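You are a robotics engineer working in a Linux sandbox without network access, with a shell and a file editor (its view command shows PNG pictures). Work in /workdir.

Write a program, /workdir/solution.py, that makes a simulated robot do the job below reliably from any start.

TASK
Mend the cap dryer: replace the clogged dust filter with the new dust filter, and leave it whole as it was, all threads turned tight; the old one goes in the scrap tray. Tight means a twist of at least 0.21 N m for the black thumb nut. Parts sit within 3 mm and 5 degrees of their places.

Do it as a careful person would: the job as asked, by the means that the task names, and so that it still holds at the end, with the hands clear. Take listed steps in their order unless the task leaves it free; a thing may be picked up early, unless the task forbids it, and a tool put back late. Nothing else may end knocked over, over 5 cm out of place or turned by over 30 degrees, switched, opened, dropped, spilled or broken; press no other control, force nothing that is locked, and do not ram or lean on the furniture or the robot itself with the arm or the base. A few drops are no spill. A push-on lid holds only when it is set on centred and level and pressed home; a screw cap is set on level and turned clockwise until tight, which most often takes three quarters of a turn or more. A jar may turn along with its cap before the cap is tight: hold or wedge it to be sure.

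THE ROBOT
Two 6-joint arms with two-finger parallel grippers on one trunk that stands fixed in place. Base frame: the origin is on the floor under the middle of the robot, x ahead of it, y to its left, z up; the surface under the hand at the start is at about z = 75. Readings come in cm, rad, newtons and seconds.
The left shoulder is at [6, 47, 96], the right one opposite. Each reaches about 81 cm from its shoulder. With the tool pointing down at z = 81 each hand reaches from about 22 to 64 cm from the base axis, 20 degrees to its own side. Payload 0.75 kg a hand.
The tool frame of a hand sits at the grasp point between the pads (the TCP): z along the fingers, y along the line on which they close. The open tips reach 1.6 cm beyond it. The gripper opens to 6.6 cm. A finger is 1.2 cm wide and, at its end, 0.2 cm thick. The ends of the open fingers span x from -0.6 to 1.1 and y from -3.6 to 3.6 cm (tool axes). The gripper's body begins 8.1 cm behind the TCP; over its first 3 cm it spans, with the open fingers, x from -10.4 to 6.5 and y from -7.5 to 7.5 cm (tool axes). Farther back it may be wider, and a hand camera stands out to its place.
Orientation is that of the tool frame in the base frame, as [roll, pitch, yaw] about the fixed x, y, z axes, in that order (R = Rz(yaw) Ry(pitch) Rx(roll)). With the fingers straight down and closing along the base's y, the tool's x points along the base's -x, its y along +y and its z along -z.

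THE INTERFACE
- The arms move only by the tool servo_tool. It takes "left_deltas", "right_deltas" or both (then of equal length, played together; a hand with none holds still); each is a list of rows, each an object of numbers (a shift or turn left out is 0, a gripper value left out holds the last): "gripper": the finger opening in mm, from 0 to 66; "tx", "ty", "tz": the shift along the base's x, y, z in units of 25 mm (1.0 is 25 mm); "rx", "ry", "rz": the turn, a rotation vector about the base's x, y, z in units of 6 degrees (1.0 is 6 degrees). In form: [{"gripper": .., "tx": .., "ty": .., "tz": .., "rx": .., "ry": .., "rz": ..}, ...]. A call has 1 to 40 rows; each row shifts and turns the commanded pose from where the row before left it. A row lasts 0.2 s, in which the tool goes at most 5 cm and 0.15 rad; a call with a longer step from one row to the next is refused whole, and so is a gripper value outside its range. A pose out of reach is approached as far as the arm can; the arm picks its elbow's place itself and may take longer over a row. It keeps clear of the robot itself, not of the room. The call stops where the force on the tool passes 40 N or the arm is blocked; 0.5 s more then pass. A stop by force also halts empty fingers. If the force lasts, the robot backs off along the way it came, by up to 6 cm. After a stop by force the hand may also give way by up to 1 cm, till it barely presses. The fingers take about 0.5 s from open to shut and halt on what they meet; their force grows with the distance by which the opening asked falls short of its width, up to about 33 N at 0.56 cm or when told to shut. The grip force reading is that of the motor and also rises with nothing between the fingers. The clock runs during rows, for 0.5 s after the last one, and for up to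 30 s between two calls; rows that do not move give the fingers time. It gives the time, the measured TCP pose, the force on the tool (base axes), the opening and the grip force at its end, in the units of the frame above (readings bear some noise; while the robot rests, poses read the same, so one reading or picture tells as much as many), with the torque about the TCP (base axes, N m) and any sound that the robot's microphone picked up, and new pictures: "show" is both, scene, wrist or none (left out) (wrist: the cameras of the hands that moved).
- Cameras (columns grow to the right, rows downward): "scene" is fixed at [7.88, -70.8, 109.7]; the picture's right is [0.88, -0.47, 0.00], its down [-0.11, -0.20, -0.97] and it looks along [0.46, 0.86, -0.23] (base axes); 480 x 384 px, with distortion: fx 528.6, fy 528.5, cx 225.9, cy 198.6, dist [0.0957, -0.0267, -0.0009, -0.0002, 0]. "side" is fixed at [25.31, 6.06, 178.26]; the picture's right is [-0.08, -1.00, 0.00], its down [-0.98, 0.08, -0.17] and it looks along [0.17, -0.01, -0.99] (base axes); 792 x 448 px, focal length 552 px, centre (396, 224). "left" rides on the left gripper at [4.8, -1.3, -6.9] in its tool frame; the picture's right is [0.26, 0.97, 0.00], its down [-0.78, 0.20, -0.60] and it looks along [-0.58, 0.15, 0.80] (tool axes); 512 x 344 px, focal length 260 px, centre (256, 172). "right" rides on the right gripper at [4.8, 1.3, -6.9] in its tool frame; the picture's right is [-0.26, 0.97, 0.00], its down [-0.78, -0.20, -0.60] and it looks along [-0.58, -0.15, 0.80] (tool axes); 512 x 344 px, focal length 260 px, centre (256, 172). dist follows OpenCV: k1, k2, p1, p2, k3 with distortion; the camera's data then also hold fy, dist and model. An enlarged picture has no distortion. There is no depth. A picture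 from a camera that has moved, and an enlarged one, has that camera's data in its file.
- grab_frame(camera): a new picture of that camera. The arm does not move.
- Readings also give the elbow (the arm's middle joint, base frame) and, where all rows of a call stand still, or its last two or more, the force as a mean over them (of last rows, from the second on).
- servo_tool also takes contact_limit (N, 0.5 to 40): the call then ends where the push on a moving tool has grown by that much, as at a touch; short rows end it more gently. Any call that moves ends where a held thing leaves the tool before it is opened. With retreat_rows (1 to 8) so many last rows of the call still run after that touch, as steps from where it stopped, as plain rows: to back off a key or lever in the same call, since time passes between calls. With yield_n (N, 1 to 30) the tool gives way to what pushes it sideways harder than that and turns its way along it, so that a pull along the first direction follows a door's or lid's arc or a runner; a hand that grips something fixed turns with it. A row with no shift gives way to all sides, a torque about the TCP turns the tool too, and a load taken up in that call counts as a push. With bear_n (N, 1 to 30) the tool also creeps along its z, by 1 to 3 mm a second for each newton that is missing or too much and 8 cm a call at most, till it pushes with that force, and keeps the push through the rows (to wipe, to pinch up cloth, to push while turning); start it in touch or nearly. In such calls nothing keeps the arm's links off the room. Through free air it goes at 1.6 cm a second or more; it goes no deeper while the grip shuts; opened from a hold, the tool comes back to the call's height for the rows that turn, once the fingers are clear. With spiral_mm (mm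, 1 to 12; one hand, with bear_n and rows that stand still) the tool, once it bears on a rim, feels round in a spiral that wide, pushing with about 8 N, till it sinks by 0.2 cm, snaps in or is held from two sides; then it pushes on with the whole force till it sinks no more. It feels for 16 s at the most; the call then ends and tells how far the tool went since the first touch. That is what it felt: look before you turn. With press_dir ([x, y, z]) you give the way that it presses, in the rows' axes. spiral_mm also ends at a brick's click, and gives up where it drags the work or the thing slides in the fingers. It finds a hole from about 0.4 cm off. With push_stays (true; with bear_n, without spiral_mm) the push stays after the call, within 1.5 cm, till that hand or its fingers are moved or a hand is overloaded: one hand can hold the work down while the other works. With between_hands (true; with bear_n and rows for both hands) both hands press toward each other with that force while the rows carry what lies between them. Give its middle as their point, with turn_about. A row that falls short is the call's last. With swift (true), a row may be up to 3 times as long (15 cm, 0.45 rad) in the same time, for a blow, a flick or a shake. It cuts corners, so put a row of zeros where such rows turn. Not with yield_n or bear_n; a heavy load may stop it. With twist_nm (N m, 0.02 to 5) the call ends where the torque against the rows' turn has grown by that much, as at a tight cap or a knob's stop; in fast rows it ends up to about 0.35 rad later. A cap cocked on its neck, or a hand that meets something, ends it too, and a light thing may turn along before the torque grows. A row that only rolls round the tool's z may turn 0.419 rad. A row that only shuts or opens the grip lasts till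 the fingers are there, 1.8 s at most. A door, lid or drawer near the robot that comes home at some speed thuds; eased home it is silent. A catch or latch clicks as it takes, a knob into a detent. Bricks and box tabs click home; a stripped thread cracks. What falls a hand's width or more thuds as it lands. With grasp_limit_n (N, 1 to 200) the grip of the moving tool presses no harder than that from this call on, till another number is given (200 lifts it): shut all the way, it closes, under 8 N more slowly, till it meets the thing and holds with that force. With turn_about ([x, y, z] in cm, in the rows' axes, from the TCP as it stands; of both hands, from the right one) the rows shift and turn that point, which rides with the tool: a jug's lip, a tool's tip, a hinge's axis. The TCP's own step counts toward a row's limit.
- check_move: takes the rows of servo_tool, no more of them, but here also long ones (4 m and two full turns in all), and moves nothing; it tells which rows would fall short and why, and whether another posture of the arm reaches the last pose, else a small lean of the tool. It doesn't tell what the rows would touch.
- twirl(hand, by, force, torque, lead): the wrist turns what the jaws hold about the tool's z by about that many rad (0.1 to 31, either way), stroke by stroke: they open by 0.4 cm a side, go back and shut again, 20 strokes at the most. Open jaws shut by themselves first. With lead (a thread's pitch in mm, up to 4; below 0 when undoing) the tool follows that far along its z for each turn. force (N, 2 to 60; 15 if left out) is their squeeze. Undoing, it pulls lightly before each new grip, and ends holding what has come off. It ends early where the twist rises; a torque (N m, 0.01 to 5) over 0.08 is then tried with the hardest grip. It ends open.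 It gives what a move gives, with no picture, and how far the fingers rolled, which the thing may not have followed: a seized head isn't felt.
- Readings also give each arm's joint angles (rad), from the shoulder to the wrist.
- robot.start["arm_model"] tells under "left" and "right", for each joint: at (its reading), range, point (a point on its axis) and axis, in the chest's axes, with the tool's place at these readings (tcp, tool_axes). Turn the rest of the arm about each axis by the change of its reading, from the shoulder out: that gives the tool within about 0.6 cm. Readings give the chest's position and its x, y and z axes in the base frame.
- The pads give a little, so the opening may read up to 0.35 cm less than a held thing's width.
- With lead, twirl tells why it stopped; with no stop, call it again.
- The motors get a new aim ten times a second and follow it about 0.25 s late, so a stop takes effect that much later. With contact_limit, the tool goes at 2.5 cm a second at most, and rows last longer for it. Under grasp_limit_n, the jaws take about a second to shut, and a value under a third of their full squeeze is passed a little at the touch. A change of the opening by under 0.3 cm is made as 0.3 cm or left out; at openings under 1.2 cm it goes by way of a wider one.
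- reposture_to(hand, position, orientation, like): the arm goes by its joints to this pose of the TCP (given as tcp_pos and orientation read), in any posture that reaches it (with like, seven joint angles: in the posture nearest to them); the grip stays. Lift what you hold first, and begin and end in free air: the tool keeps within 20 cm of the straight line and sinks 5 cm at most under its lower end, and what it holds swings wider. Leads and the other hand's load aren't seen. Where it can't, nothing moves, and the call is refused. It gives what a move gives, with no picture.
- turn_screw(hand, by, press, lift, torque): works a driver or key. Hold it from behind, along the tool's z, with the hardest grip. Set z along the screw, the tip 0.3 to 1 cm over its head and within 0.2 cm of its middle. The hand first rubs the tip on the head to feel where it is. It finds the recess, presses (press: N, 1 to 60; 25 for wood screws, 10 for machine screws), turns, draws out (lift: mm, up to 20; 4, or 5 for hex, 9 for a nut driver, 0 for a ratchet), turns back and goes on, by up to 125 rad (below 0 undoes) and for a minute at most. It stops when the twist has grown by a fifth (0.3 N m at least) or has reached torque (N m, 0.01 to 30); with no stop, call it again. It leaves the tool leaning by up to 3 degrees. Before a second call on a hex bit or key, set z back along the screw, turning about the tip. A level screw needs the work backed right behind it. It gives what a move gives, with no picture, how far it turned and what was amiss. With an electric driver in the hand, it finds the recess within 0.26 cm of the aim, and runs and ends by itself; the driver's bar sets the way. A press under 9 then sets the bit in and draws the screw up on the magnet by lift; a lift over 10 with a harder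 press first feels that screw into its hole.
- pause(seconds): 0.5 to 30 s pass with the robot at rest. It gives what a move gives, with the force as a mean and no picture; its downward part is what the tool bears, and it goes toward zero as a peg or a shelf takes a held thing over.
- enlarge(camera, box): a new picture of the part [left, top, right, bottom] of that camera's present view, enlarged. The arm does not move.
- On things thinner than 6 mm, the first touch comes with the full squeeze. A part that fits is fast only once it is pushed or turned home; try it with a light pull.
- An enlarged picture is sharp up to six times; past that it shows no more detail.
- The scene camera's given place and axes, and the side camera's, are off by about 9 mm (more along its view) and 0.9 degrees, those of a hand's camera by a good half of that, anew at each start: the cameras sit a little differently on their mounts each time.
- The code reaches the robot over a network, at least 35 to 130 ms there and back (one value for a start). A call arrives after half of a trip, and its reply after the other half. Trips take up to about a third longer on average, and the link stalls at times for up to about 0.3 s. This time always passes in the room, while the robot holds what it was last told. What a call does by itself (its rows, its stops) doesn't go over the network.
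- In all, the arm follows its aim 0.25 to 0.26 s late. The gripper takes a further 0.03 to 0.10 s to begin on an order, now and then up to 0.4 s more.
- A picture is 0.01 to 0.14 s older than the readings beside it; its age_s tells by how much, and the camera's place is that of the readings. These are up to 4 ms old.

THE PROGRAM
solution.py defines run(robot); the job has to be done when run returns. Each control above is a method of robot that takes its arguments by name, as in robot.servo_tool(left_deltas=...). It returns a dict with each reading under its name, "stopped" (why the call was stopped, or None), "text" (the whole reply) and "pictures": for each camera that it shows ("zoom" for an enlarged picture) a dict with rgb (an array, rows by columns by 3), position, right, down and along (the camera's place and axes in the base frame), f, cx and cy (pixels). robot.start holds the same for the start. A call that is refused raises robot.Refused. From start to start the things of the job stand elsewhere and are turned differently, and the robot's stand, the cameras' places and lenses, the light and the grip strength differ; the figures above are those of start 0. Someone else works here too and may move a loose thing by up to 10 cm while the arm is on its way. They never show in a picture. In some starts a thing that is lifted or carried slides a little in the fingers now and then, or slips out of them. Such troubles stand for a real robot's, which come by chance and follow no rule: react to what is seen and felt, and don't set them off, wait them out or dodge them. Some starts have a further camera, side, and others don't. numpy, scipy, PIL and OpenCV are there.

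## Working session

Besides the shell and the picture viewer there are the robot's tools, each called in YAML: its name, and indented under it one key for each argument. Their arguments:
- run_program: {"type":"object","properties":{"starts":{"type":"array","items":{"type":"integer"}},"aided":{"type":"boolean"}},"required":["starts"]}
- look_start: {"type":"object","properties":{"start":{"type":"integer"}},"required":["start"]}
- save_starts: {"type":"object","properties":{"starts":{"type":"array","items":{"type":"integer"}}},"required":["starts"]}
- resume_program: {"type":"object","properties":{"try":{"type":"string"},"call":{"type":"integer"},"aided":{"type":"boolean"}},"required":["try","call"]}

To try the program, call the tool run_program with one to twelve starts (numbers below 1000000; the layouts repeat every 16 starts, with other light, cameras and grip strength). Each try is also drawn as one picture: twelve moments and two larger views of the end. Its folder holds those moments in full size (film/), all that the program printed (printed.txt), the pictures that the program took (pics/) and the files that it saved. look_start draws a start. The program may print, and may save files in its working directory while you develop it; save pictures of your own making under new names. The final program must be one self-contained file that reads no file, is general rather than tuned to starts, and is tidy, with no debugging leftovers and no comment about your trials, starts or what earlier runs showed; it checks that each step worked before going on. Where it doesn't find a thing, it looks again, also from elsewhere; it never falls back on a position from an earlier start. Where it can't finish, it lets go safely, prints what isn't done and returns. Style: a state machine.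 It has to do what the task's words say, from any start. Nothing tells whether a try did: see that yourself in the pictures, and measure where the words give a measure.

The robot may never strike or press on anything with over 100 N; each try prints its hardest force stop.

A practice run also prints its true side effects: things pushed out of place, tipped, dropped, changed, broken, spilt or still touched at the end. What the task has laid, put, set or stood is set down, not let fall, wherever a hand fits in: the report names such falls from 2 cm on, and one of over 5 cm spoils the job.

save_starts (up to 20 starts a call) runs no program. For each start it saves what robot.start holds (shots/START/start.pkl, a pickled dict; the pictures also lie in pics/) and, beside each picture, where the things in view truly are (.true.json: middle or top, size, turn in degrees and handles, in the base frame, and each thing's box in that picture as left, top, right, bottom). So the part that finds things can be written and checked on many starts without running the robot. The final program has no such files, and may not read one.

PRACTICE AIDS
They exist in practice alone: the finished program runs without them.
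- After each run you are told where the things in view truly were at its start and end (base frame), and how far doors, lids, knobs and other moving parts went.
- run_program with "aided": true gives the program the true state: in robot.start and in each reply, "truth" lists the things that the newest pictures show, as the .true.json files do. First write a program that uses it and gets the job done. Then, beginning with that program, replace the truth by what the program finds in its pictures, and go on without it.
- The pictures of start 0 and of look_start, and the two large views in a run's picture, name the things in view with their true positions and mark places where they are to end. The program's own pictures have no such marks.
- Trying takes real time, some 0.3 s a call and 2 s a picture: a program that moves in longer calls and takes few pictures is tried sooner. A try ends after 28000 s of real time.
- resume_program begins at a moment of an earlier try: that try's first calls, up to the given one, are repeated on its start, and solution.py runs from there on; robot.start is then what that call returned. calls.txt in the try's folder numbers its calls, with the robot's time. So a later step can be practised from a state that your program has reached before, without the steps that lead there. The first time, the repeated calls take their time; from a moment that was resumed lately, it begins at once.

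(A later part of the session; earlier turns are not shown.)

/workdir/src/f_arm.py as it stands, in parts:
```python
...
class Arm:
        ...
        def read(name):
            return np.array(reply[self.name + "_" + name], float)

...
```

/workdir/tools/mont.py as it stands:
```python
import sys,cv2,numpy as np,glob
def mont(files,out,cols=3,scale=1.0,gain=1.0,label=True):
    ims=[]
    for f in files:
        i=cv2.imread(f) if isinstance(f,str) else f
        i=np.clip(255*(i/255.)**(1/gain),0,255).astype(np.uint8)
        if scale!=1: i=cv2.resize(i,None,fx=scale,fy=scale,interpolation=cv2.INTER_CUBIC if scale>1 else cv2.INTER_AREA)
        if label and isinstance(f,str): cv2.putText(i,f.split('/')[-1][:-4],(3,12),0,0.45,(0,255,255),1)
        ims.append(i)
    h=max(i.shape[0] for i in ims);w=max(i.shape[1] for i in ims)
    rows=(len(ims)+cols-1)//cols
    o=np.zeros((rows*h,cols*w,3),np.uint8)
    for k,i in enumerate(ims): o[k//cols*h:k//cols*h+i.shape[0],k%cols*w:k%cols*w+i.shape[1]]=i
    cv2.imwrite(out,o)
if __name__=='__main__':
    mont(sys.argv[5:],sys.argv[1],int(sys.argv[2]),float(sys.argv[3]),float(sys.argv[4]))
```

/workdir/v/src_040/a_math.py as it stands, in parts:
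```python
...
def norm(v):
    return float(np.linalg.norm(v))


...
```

```bash
cd /workdir; awk '$1>=688 && $1<=712' runs/041_start117/rows.txt | cut -c1-260; rm -f v/m.png; R=runs/041_start117; python3 tools/mont.py v/m.png 2 1.0 1.0 $R/o0696.jpg $R/o0709.jpg $R/o0740.jpg $R/o0751.jpg; grep -n "steer\|pressed" runs/04[01]_*/log.txt | grep -A1 -B0 steer | grep -c pressed
```

```text
688 1332.2 l 4 [-0.03  0.19 -2.1  -0.48 -0.98 -0.38]   | [42.24, 14.62, 88.38] F [0.4, -1.2, 4.1] M [0.07, 0.2, 0.04] w 2.52 q [0.71, 0.508, 0.0, 1.438, 0.047, 1.15, 2.222] 
689 1333.0 l 1 [0. 0. 0. 0. 0. 0.]   | [42.25, 14.65, 88.33] F [1.7, -1.3, 3.9] M [0.06, 0.24, 0.02] w 2.52 q [0.71, 0.508, 0.0, 1.44, 0.047, 1.15, 2.222] 
691 1336.2 l 4 [ 2.66 -2.53 -1.   -1.    0.27  0.83]   | [44.7, 12.39, 86.79] F [-10.0, 8.9, -0.4] M [-0.06, -0.19, -0.03] w 2.52 q [0.709, 0.641, 0.0, 1.262, 0.059, 1.196, 2.227] 
692 1337.0 l 1 [ 0.24 -0.27  1.13 -0.71 -0.95  0.03]   | [44.99, 12.12, 87.4] F [-2.8, 1.6, -0.8] M [0.02, 0.04, -0.01] w 2.52 q [0.709, 0.641, 0.0, 1.241, 0.059, 1.21, 2.232] 
693 1337.8 l 1 [-0.07  0.07  0.17 -0.23 -0.31 -0.19]   | [45.06, 12.06, 87.39] F [9.1, -7.8, -0.3] M [0.19, 0.16, -0.01] w 2.52 q [0.709, 0.641, 0.0, 1.243, 0.059, 1.201, 2.232] 
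694 1339.2 l 4 [-0.4   0.31 -3.16  1.15  1.46 -0.22]   | [44.74, 12.33, 85.42] F [1.1, 0.3, 3.2] M [0.19, 0.14, 0.0] w 2.52 q [0.709, 0.653, 0.0, 1.29, 0.061, 1.145, 2.222] 
695 1340.0 l 1 [0. 0. 0. 0. 0. 0.]   | [44.73, 12.34, 85.39] F [1.0, -1.2, 2.9] M [0.14, 0.13, 0.01] w 2.52 q [0.709, 0.653, 0.0, 1.292, 0.061, 1.145, 2.222] 
697 1341.8 l 1 [ 0.23 -0.15  0.05  0.38  0.13  0.21]   | [44.69, 12.43, 85.03] F [-9.6, 8.4, 0.2] M [-0.22, -0.11, 0.03] w 2.52 q [0.709, 0.668, 0.0, 1.274, 0.059, 1.166, 2.229] 
698 1342.6 l 1 [ 0.33 -0.31  1.36 -1.3  -1.45 -0.11]   | [44.8, 12.36, 85.02] F [3.4, -2.3, -3.8] M [0.07, 0.19, -0.02] w 2.52 q [0.709, 0.67, 0.0, 1.271, 0.058, 1.164, 2.229] 
699 1343.5 l 1 [-0.09  0.08 -0.92  0.42  0.63  0.05]   | [44.89, 12.28, 85.03] F [0.4, -0.6, -0.2] M [0.14, 0.12, -0.04] w 2.52 q [0.709, 0.67, 0.0, 1.271, 0.058, 1.159, 2.229] 
700 1344.2 l 1 [-0.04 -0.01  0.01 -0.    0.16  0.05]   | [44.89, 12.27, 85.03] F [1.0, 0.3, 0.1] M [0.14, 0.12, -0.03] w 2.52 q [0.709, 0.67, 0.0, 1.271, 0.058, 1.159, 2.229] 
701 1345.0 l 1 [-0.02 -0.02  0.   -0.06  0.09  0.04]   | [44.89, 12.26, 85.04] F [-3.1, 3.6, 0.3] M [0.11, 0.08, -0.04] w 2.52 q [0.709, 0.67, 0.0, 1.271, 0.058, 1.159, 2.229] 
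702 1345.8 l 1 [-0.02 -0.02  0.01 -0.06  0.09  0.04]   | [44.82, 12.15, 85.06] F [-6.9, 4.8, -1.1] M [0.05, -0.09, 0.0] w 2.52 q [0.709, 0.67, 0.0, 1.269, 0.066, 1.159, 2.225] 
703 1346.6 l 1 [ 0.04  0.07  0.    0.22 -0.15 -0.01]   | [44.95, 12.13, 85.24] F [-8.9, 7.0, -0.1] M [-0.22, -0.1, 0.02] w 2.52 q [0.709, 0.67, 0.0, 1.262, 0.061, 1.164, 2.225] 
704 1361.3 l 8 [0. 0. 0. 0. 0. 0.]  {'bear_n': 4.0, 'press_dir': [0, 0, -1], 'spiral_mm': 4} | [46.34, 11.19, 83.72] F [8.6, -7.6, 3.5] M [0.21, 0.2, -0.02] w 2.52 q [0.707, 0.75, 0.0, 1.168, 0.058, 1.178, 2.225] stopped in row 8 (left hand): it sank and bears
705 1362.1 l 1 [0. 0. 0. 0. 0. 0.] 41.0 {'grasp_limit_n': 40.0} | [46.27, 11.23, 83.54] F [3.5, -3.2, 0.1] M [0.11, 0.01, -0.01] w 4.11 q [0.707, 0.75, 0.0, 1.176, 0.059, 1.169, 2.225] 
706 1363.3 l 3 [ 0.14 -0.12  2.34 -0.61 -0.78  0.17]   | [46.18, 11.32, 84.75] F [0.0, -0.1, -5.6] M [-0.19, -0.11, 0.01] w 4.11 q [0.707, 0.735, 0.0, 1.161, 0.058, 1.208, 2.225] 
707 1364.3 l 2 [ 0.03 -0.01  2.06 -0.09 -0.07  0.1 ]   | [46.13, 11.37, 86.64] F [0.5, -0.4, -6.5] M [-0.19, -0.13, 0.03] w 4.11 q [0.707, 0.709, 0.0, 1.141, 0.056, 1.251, 2.236] 
708 1365.0 l 1 [0. 0. 0. 0. 0. 0.]   | [46.14, 11.36, 86.68] F [1.6, -0.8, -6.1] M [-0.19, -0.12, 0.05] w 4.11 q [0.707, 0.709, 0.0, 1.141, 0.056, 1.251, 2.236] 
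710 1367.6 l 1 [0. 0. 0. 0. 0. 0.] 41.1 {'grasp_limit_n': 40.0} | [46.18, 11.32, 86.8] F [1.2, -0.9, -4.9] M [-0.18, -0.14, -0.01] w 4.11 q [0.707, 0.707, 0.0, 1.14, 0.056, 1.253, 2.236] 
711 1369.2 l 5 [ 0.03 -0.04  2.66 -0.08 -0.27  0.18]   | [46.36, 11.17, 89.37] F [0.1, -0.9, -6.3] M [-0.23, -0.13, -0.01] w 4.11 q [0.707, 0.693, 0.0, 1.079, 0.054, 1.33, 2.241] 
712 1371.0 l 1 [-0.02  0.02  2.34  0.   -0.    0.07] 66.0  | [46.35, 11.18, 91.75] F [0.6, -0.5, -5.8] M [-0.21, -0.12, -0.05] w 6.6 q [0.707, 0.672, 0.0, 1.035, 0.052, 1.389, 2.243] 
61
```

View /workdir/v/m.png

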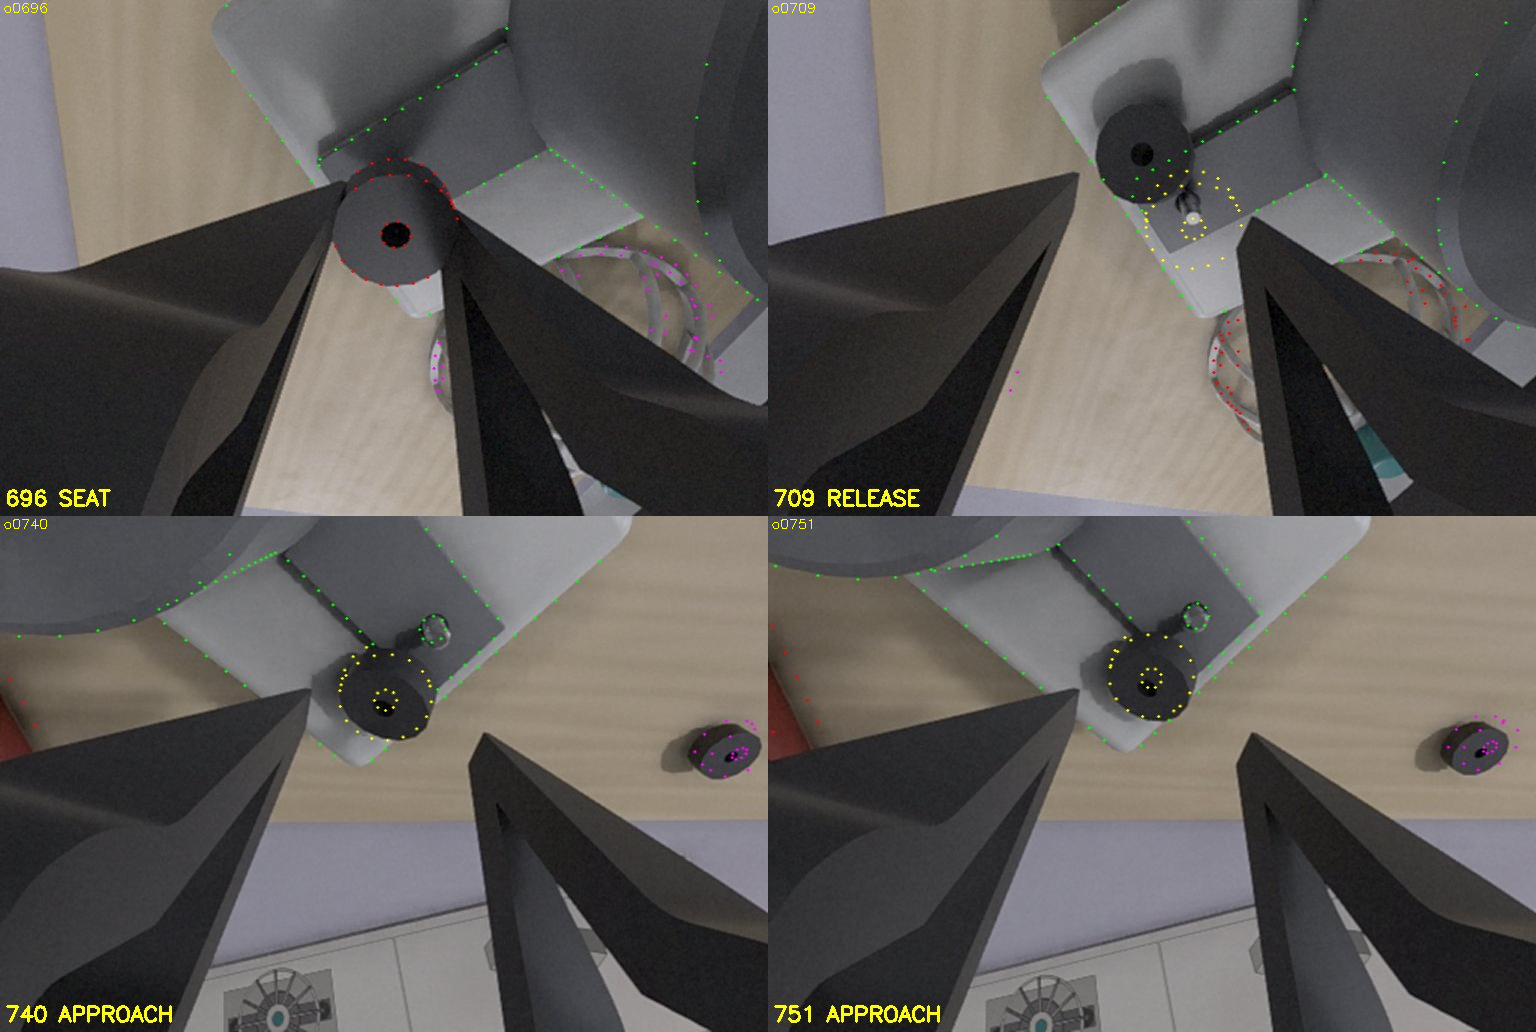

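```bash
cd /workdir; python3 - <<'E'
import glob,re
for f in sorted(glob.glob('runs/03[4-9]_*/log.txt')+glob.glob('runs/04*/log.txt')):
    L=open(f).read().split('\n')
    for i,l in enumerate(L):
        if ' SEAT ' in l and 'nut' in l:
            out=[]
            for m in L[i+1:]:
                if re.match(r'\d+ t=',m): out.append(' => '+m.split()[3]); break
                if 'steer' in m: out.append(m.split('->')[1].split(']')[0]+']'+m.split()[-1])
                if 'pressed' in m: out.append('P'+m.split('pressed')[1].split(']')[0]+'] in'+m.split('dryer')[1].split(']')[0]+'] '+m.split()[-1])
                if '! call' in m: out.append(re.sub(r'.*hand\): ','',m)[:22])
            print(f.split('/')[1],l.split()[0],' '.join(out))
E
```

```text
034_start3 714 it sank and bears agai P [-0.02 -0.23 -0.81] in [8.01 0.03 6.68] 7.0s  => RELEASE
034_start3 948 it sank and bears agai P [-0.11  0.04 -0.86] in [-8.16  0.05  6.68] 6.5s  => RELEASE
034_start4 684 P [-0.02  0.06 -0.99] in [8.29 0.06 6.44] 18.2s  => RELEASE
034_start4 850 it sank and bears agai P [ 0.05 -0.01 -0.63] in [-8.21 -0.02  6.8 ] 3.6s  => RELEASE
035_start16 673 P [ 0.38 -0.29 -1.19] in [ 7.78 -0.13  6.22] 18.2s  => RELEASE
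035_start16 789 P [-0.19  0.1  -0.63] in [-8.11  0.09  6.89] 18.3s  => RELEASE
038_start17 672  [-0.03  0.04 -0.4 ]2 it sank and bears agai P [-0.17 -0.02 -1.02] in [8.15 0.11 6.58] 7.9s  => RELEASE
038_start17 871  [-0.   -0.04  0.04]4 it sank and bears agai P [-0.08  0.08 -0.44] in [-8.04  0.03  6.73] 11.8s  => RELEASE
038_start27 764  [ 0.03  0.02 -0.18]3 it sank and bears agai P [-0.17  0.07 -0.84] in [8.18 0.17 6.55] 6.7s  => RELEASE
038_start27 906  [-0.09  0.04 -0.24]5 it sank and bears agai P [-0.14  0.1  -0.79] in [-8.16  0.06  6.65] 4.6s  => RELEASE
039_start34 735  [ 0.03  0.02 -0.16]0 P [ 0.29  0.13 -0.86] in [ 8.33 -0.24  6.5 ] 18.5s  => RELEASE
039_start34 858  [-0.02 -0.03 -0.46]0 P [-0.03  0.25 -1.04] in [-7.94  0.04  6.62] 17.8s  => RELEASE
039_start54 736  [ 0.03 -0.   -0.86]3 it sank and bears agai P [-0.01 -0.06 -1.41] in [ 8.11 -0.01  6.64] 7.4s  => RELEASE
039_start54 870  [ 0.05  0.03 -0.13]2 it sank and bears agai P [ 0.1   0.04 -0.64] in [-8.2  -0.05  6.69] 4.6s  => RELEASE
039_start74 737  [-0.02  0.04 -0.44]2 P [ 0.31 -0.13 -0.51] in [ 7.81 -0.13  7.13] 18.0s P [0.02 0.03 0.  ] in [ 7.83 -0.17  7.13] 2.3s  => RECOVER
039_start74 786  [-0.01  0.01 -0.29]2 it sank and bears agai P [-0.13  0.11 -0.92] in [8.31 0.03 6.57] 5.4s  => RELEASE
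039_start74 919  [ 0.04 -0.   -0.4 ]1 it sank and bears agai P [-0.22 -0.22 -0.95] in [-8.18  0.31  6.67] 10.0s  => RELEASE
039_start93 590  [-0.03 -0.01 -0.29]1 it sank and bears agai P [-0.23  0.   -0.89] in [8.29 0.14 6.6 ] 8.1s  => RELEASE
039_start93 697  [-0.08  0.01 -0.3 ]5 it sank and bears agai P [-0.24  0.04 -0.91] in [-8.13  0.12  6.58] 8.0s  => RELEASE
040_start104 662  [-0.02 -0.03 -0.39]0 P [-0.22 -0.04 -1.32] in [8.22 0.23 6.27] 18.0s  => RELEASE
040_start104 804  [ 0.02  0.03 -0.33]1 P [-0.18 -0.33 -1.04] in [-8.5   0.18  6.49] 18.1s  => RELEASE
040_start108 674  [-0.09 -0.02 -0.28]5 it sank and bears agai P [-0.08 -0.05 -0.95] in [ 8.16 -0.04  6.53] 5.1s  => RELEASE
040_start108 818  [ 0.02  0.02 -0.5 ]4 P [ 0.25 -0.07 -0.54] in [-8.16 -0.3   7.15] 18.0s P [ 0.01  0.07 -0.01] in [-8.09 -0.27  7.14] 2.4s  => RECOVER
040_start108 835  [ 0.03  0.04 -0.44]0 it sank and bears agai P [-0.07  0.27 -1.02] in [-8.07  0.19  6.61] 7.6s  => RELEASE
040_start110 722  [ 0.03 -0.01 -0.31]0 it sank and bears agai P [ 0.07  0.07 -1.03] in [ 8.25 -0.08  6.48] 8.1s  => RELEASE
040_start110 938  [-0.03 -0.02 -0.38]2 it sank and bears agai P [ 0.07  0.1  -0.96] in [-8.09 -0.13  6.62] 3.1s  => RELEASE
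040_start98 853  [ 0.03 -0.01 -0.26]2 it sank and bears agai P [ 0.06  0.04 -0.98] in [ 8.23 -0.04  6.48] 7.2s  => RELEASE
040_start98 999  [-0.02  0.05 -0.42]0 it sank and bears agai P [-0.01  0.05 -0.76] in [-8.18 -0.04  6.87] 7.3s  => RELEASE
041_start112 854  [-0.02  0.01 -0.21]4 it sank and bears agai P [-0.14 -0.01 -0.74] in [8.21 0.11 6.67] 7.9s  => RELEASE
041_start112 1019  [-0.05  0.08 -0.17]5 it sank and bears agai P [-0.35 -0.23 -0.8 ] in [-8.3   0.38  6.59] 14.3s  => RELEASE
041_start115 690  [ 0.1  -0.03 -0.63]5 it sank and bears agai P [-0.01 -0.14 -1.31] in [8.09 0.1  6.53] 7.2s  => RELEASE
041_start115 871  [ 0.03  0.04 -0.41]1 it sank and bears agai P [-0.01  0.06 -0.75] in [-8.18  0.03  6.86] 10.3s  => RELEASE
041_start116 708  [-0.01  0.09 -0.29]5 it sank and bears agai P [-0.13  0.15 -0.97] in [8.22 0.1  6.52] 7.4s  => RELEASE
041_start116 840  [ 0.05  0.02 -0.54]3 it sank and bears agai P [-0.05 -0.01 -1.17] in [-8.25  0.1   6.57] 4.2s  => RELEASE
041_start117 688  [-0.11  0.1  -0.39]5 it sank and bears agai P [ 1.4  -0.94 -1.51] in [ 8.51 -1.8   6.08] 14.7s  => RELEASE
```

```bash
cd /workdir; python3 - <<'E'
import glob,re,numpy as np
n=0
for f in sorted(glob.glob('runs/03[4-9]_*/log.txt')+glob.glob('runs/04*/log.txt')):
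    L=open(f).read().split('\n'); st=''
    for i,l in enumerate(L):
        if re.match(r'\d+ t=',l): st=' '.join(l.split()[3:7])
        if 'inspect_hold' in l:
            a,b=[np.array(x.split(),float) for x in re.findall(r'\[(.*?)\]',l)[:2]]; n+=1
            if np.linalg.norm(a)>0.25 or np.linalg.norm(b[:2])>2.5: print(f.split('/')[1],st,l[:120])
print(n)
E
grep -h "!!!" runs/03[4-9]_*/log.txt runs/04*/log.txt | sed 's/.*!!!!!! //' | sort | uniq -c | sort -rn; grep -il "left the tool\|slip" runs/0[34]*/log.txt runs/0[34]*/rows.txt
```

```text
034_start3 SEAT air hood     673 inspect_hold 0.93/186 [-0.5   0.06 -0.22] [ 0.3  2.4 -0.2] at [ 37.62 -10.59  89.49] tilt 2.7 0.5s
034_start4 SET_DOWN dome cage     54 inspect_hold 0.77/253 [-0.    0.03 -0.48] [0.1 0.1 1.8] at [43.33 34.48 77.7 ] tilt 0.2 0.8s
034_start4 LIFT air hood     640 inspect_hold 0.91/183 [-0.01 -0.09 -0.59] [-0.2 -0.1 -0.3] at [48.03  7.44 76.91] tilt 0.4 0.5s
034_start4 SEAT first thumb nut     852 inspect_hold 0.88/57 [ 0.04 -0.16 -0.19] [-0.8  0.2 -0.1] at [31.12  4.16 85.23] tilt 1.1 0.3s
034_start4 LIFT dome cage     1048 inspect_hold 0.72/242 [-0.28  0.07 -0.  ] [-0.  -0.1 -0.1] at [44.15 34.59 78.5 ] tilt 0.7 1.4s
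035_start16 LIFT first thumb nut     172 inspect_hold 0.84/54 [-0.09 -0.06 -0.08] [-3.3  0.8  0. ] at [48.12 -2.92 85.94] tilt 3.2 0.3s
035_start16 SET_DOWN first thumb nut     176 inspect_hold 0.96/65 [-0.01  0.11  0.1 ] [ 4.3  1.1 -0.1] at [ 40.67 -12.4   78.4 ] tilt 4.5 0.3s
035_start16 LIFT second thumb nut     301 inspect_hold 0.83/48 [ 0.13 -0.02 -0.23] [ 0.5  2.  -0. ] at [39.66 11.86 85.25] tilt 1.9 0.3s
035_start16 LIFT filter guard     366 inspect_hold 0.71/140 [-0.06 -0.02 -0.19] [ 0.2 -2.7  0.3] at [43.54  4.75 88.28] tilt 2.7 0.5s
035_start16 SET_DOWN filter guard     371 inspect_hold 0.70/136 [ 0.03 -0.04  0.04] [-2.1 -1.4  0. ] at [44.31 31.42 78.26] tilt 1.8 0.5s
035_start16 RECOVER air hood !!!!!!     627 inspect_hold 0.85/143 [-0.8  -0.33  0.13] [-1.8  4.   0.1] at [43.24  4.67 88.25] tilt 4.6 0.5s
037_start17 DRAW_OFF first thumb nut     175 inspect_hold 0.72/53 [ 0.2   0.04 -0.05] [-3.2 -3.7 -1.2] at [47.18  4.49 84.68] tilt 4.1 0.3s
037_start17 RECOVER first thumb nut     178 inspect_hold 0.55/41 [ 0.14 -0.07 -0.07] [-5.4 -6.6 -1.8] at [47.25  4.18 85.91] tilt 4.6 0.3s
037_start17 RECOVER first thumb nut     178 inspect_hold 0.53/39 [-0.06  0.08 -0.11] [3.2 4.6 0.8] at [47.27  4.15 85.94] tilt 7.4 0.3s
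037_start17 RECOVER first thumb nut     178 inspect_hold 0.55/41 [ 0.23 -0.15 -0.04] [ -9.6 -12.1  -3. ] at [47.21  4.2  85.94] tilt 3.2 0.3s
037_start17 RECOVER first thumb nut     178 inspect_hold 0.51/38 [-0.15  0.16 -0.17] [ 7.8 10.8  2.2] at [47.28  4.14 85.94] tilt 8.1 0.3s
037_start17 RECOVER first thumb nut     178 inspect_hold 0.45/34 [ 0.21 -0.18  0.11] [-12.3 -16.3  -3.8] at [47.04  4.29 86.12] tilt 3.2 0.3s
037_start17 DRAW_OFF first thumb nut     298 inspect_hold 0.82/60 [0.1  0.07 0.82] [-2.3 -3.4  0.2] at [44.71  2.24 88.69] tilt 7.4 0.3s
037_start27 DRAW_OFF first thumb nut     183 inspect_hold 0.81/65 [-0.21  0.02  0.81] [-2.6 -2.7  0.1] at [47.47  8.48 86.06] tilt 3.8 0.3s
038_start17 DRAW_OFF first thumb nut     170 inspect_hold 0.74/56 [0.06 0.06 0.38] [-2.2 -2.6 -0.7] at [46.85  3.8  85.35] tilt 3.3 0.3s
038_start27 DRAW_OFF second thumb nut     289 inspect_hold 0.76/51 [0.04 0.13 0.28] [1.5 2.3 0.1] at [53.16 25.22 85.59] tilt 2.4 0.3s
039_start34 DRAW_OFF first thumb nut     294 inspect_hold 0.83/54 [-0.08 -0.33 -0.2 ] [-8.8 -2.  -0.9] at [43.64 -4.26 84.8 ] tilt 9.4 0.3s
039_start34 SET_DOWN first thumb nut     298 inspect_hold 0.93/64 [-0.18  0.12  0.22] [4.9 6.2 1.2] at [32.06 -7.85 78.79] tilt 8.1 0.3s
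039_start34 LIFT air hood     432 inspect_hold 0.89/188 [ 0.23 -0.08  0.08] [-0.2 -0.8 -0.3] at [45.58  4.98 88.72] tilt 0.2 0.5s
039_start54 DRAW_OFF first thumb nut     290 inspect_hold 0.94/65 [ 0.07 -0.17 -0.04] [-5.5 -2.3 -0.7] at [46.06 -1.86 85.51] tilt 6.0 0.3s
039_start54 SET_DOWN first thumb nut     293 inspect_hold 0.87/62 [-0.12  0.02  0.12] [0.4 5.1 0. ] at [ 39.55 -18.93  79.78] tilt 7.2 0.3s
039_start54 DRAW_OFF second thumb nut     396 inspect_hold 0.81/52 [-0.24  0.08  0.04] [-0.6 -0.3  0. ] at [49.42 14.83 85.35] tilt 0.6 0.3s
039_start54 LIFT filter guard     461 inspect_hold 0.72/166 [-0.07  0.06 -0.03] [ 2.   1.9 -0.1] at [48.03  6.59 88.66] tilt 2.6 0.4s
039_start54 SET_DOWN filter guard     466 inspect_hold 0.65/148 [ 0.05 -0.01  0.04] [-0.1 -3.  -0.1] at [52.23 24.35 78.39] tilt 3.0 0.5s
039_start74 DRAW_OFF first thumb nut     255 inspect_hold 0.84/59 [-0.04 -0.06  0.43] [-0.8 -0.7  0. ] at [47.56 -6.6  85.87] tilt 0.8 0.3s
039_start74 SEAT first thumb nut     926 inspect_hold 0.94/62 [-0.02 -0.14 -0.11] [-5.3  0.4  0. ] at [46.31 -5.11 84.3 ] tilt 4.7 0.3s
039_start74 SEAT dome cage     1072 inspect_hold 0.85/358 [-1.34 -0.48  0.11] [-4.3 11.8  0.2] at [40.05 -0.44 89.73] tilt 10.6 1.1s
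039_start93 SET_DOWN first thumb nut     160 inspect_hold 0.81/51 [-0.04  0.02 -0.25] [0.3 1.3 0. ] at [22.97 21.33 77.9 ] tilt 1.8 0.2s
039_start93 DRAW_OFF second thumb nut     269 inspect_hold 0.79/49 [-0.07  0.02  0.02] [ 2.4  1.6 -0.1] at [37.36 36.32 85.28] tilt 3.0 0.3s
039_start93 LIFT filter guard     329 inspect_hold 0.79/174 [ 0.04 -0.02 -0.04] [ 3.  -1.6  0.1] at [41.29 29.09 88.76] tilt 3.3 0.5s
039_start93 SET_DOWN filter guard     334 inspect_hold 0.67/147 [0.01 0.03 0.08] [ 2.5 -1.6  0.3] at [28.   13.9  78.54] tilt 2.9 0.5s
039_start93 SEAT filter guard     511 inspect_hold 0.74/163 [ 0.01  0.03 -0.08] [ 2.5 -1.5  0.3] at [41.63 28.98 88.08] tilt 3.2 0.5s
040_start104 DRAW_OFF second thumb nut     298 inspect_hold 0.87/54 [-0.08  0.08  0.07] [ 2.8  0.3 -0.1] at [32.51  9.04 85.45] tilt 2.8 0.3s
040_start108 DRAW_OFF second thumb nut     306 inspect_hold 0.90/57 [-0.18  0.11  0.15] [2.6 1.7 0.1] at [41.22 19.85 85.75] tilt 2.7 0.2s
040_start108 SEAT filter guard     593 inspect_hold 0.72/162 [-0.03  0.05 -0.05] [2.4 1.5 0.2] at [36.15 13.31 88.01] tilt 2.5 0.5s
040_start108 RECOVER first thumb nut     834 inspect_hold 0.88/59 [-0.11 -0.01  0.02] [-0.5  5.3 -0.2] at [31.47  7.48 84.43] tilt 5.4 0.2s
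040_start110 DRAW_OFF first thumb nut     238 inspect_hold 0.79/54 [ 0.02 -0.09 -0.05] [-2.2 -3.2 -0.1] at [30.31 -6.28 85.52] tilt 4.0 0.3s
040_start110 SET_DOWN first thumb nut     248 inspect_hold 0.93/63 [-0.08 -0.05  0.1 ] [-1.6  2.8 -0.1] at [ 28.01 -14.63  78.45] tilt 3.2 0.2s
040_start110 LIFT filter guard     426 inspect_hold 0.75/154 [-0.07  0.06 -0.14] [2.4 2.  0.1] at [30.25  2.35 88.8 ] tilt 2.8 0.4s
040_start110 SET_DOWN filter guard     436 inspect_hold 0.69/138 [-0.01  0.01  0.1 ] [ 2.9 -0.2  0.2] at [24.26 18.71 78.33] tilt 2.7 0.5s
040_start98 DRAW_OFF first thumb nut     227 inspect_hold 0.88/63 [-0.25 -0.06 -0.01] [-0.1 -0.4 -0. ] at [43.9  -2.8  85.63] tilt 0.6 0.3s
040_start98 DRAW_OFF second thumb nut     390 inspect_hold 0.95/59 [-0.27  0.13 -0.01] [-0.8 -0.5  0.1] at [47.7  16.43 85.44] tilt 1.1 0.3s
040_start98 SEAT first thumb nut     1007 inspect_hold 0.94/60 [0.06 0.02 0.05] [ 0.9 -3.  -0.1] at [44.3   0.57 84.41] tilt 3.6 0.3s
040_start98 SEAT dome cage     1198 inspect_hold 0.83/350 [-0.48  1.41  0.1 ] [12.8  4.3  0.9] at [47.02  7.95 89.52] tilt 10.5 0.9s
041_start112 DRAW_OFF first thumb nut     342 inspect_hold 0.74/45 [-0.07 -0.16  0.38] [-8.2 -1.  -1.5] at [48.71 -3.09 86.16] tilt 8.0 0.3s
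041_start112 LIFT air hood     495 inspect_hold 0.83/108 [ 0.01 -0.13  0.3 ] [-0.3  0.1  0.4] at [44.33  4.74 88.49] tilt 0.8 0.4s
041_start112 SEAT dome cage     1339 inspect_hold 0.82/270 [-0.26  0.1  -0.  ] [ 0.9  2.3 -0. ] at [46.13  4.81 89.32] tilt 0.5 0.6s
041_start115 SET_DOWN charcoal filter     428 inspect_hold 0.93/195 [-0.01  0.01 -0.27] [ 0.2  0.1 -0. ] at [ 53.88 -15.75  77.91] tilt 0.3 0.6s
041_start116 DRAW_OFF first thumb nut     190 inspect_hold 0.80/48 [ 0.08 -0.04  0.26] [-3.1 -3.2 -0.2] at [32.09  2.07 85.63] tilt 4.5 0.2s
041_start116 LIFT new dust filter     524 inspect_hold 0.99/167 [ 0.25  0.05 -0.01] [ 0.1 -0.4  0. ] at [30.98 38.94 78.31] tilt 0.5 0.4s
041_start116 LIFT first thumb nut     832 inspect_hold 0.87/66 [0.19 0.18 0.37] [ 1.4 -2.   0.3] at [34.02 25.37 78.48] tilt 2.5 0.3s
041_start117 DRAW_OFF first thumb nut     158 inspect_hold 0.92/57 [ 0.07 -0.16  0.47] [-2.3 -0.9 -0. ] at [33.08 -0.82 85.82] tilt 2.7 0.3s
041_start117 SEAT filter guard     601 inspect_hold 0.79/182 [-0.01  0.04 -0.11] [3.4 0.4 0.2] at [39.31  5.6  88.21] tilt 2.9 0.4s
717
     12 the second thumb nut isn't where it was
     10 there is no place for the first thumb nut
      4 stopped in row 3 (left hand): the force on the tool passed its limit at 40 N (the readings are from after the stop); the commanded pose is now the measured one
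      3 stopped in row 5 (left hand): the force on the tool changed by as much as was asked; the commanded pose now lies on the row's line, as far along as the tool got
      3 something is under the clogged dust filter
      2 the air hood isn't where it was
      2 stopped in row 3 (left hand): the held thing left the tool; the commanded pose is now the measured one
      2 something is under the right hand
      1 the tray has moved
      1 the second thumb nut doesn't show on its seat
      1 the second thumb nut doesn't find its seat
      1 the new dust filter isn't where it was
      1 the new dust filter doesn't find its seat
      1 the first thumb nut doesn't show on its stud
      1 the first thumb nut doesn't find its seat
      1 the first thumb nut can't be found
      1 the fingers missed the first thumb nut
      1 the air hood doesn't find its seat
      1 stopped in row 4 (left hand): the force on the tool passed its limit at 40 N (the readings are from after the stop); the commanded pose is now the measured one
      1 stopped in row 3 (right hand): the held thing left the tool; the commanded pose is now the measured one
      1 stopped in row 1 (right hand): the held thing left the tool; the commanded pose is now the measured one
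      1 a pose is out of the left arm's reach
runs/030_start3/log.txt
runs/030_start4/log.txt
runs/034_start3/log.txt
runs/037_start17/log.txt
runs/037_start27/log.txt
runs/038_start27/log.txt
runs/039_start54/log.txt
runs/039_start74/log.txt
runs/030_start3/rows.txt
runs/030_start4/rows.txt
runs/034_start3/rows.txt
runs/037_start17/rows.txt
runs/037_start27/rows.txt
runs/038_start27/rows.txt
runs/039_start54/rows.txt
runs/039_start74/rows.txt
```

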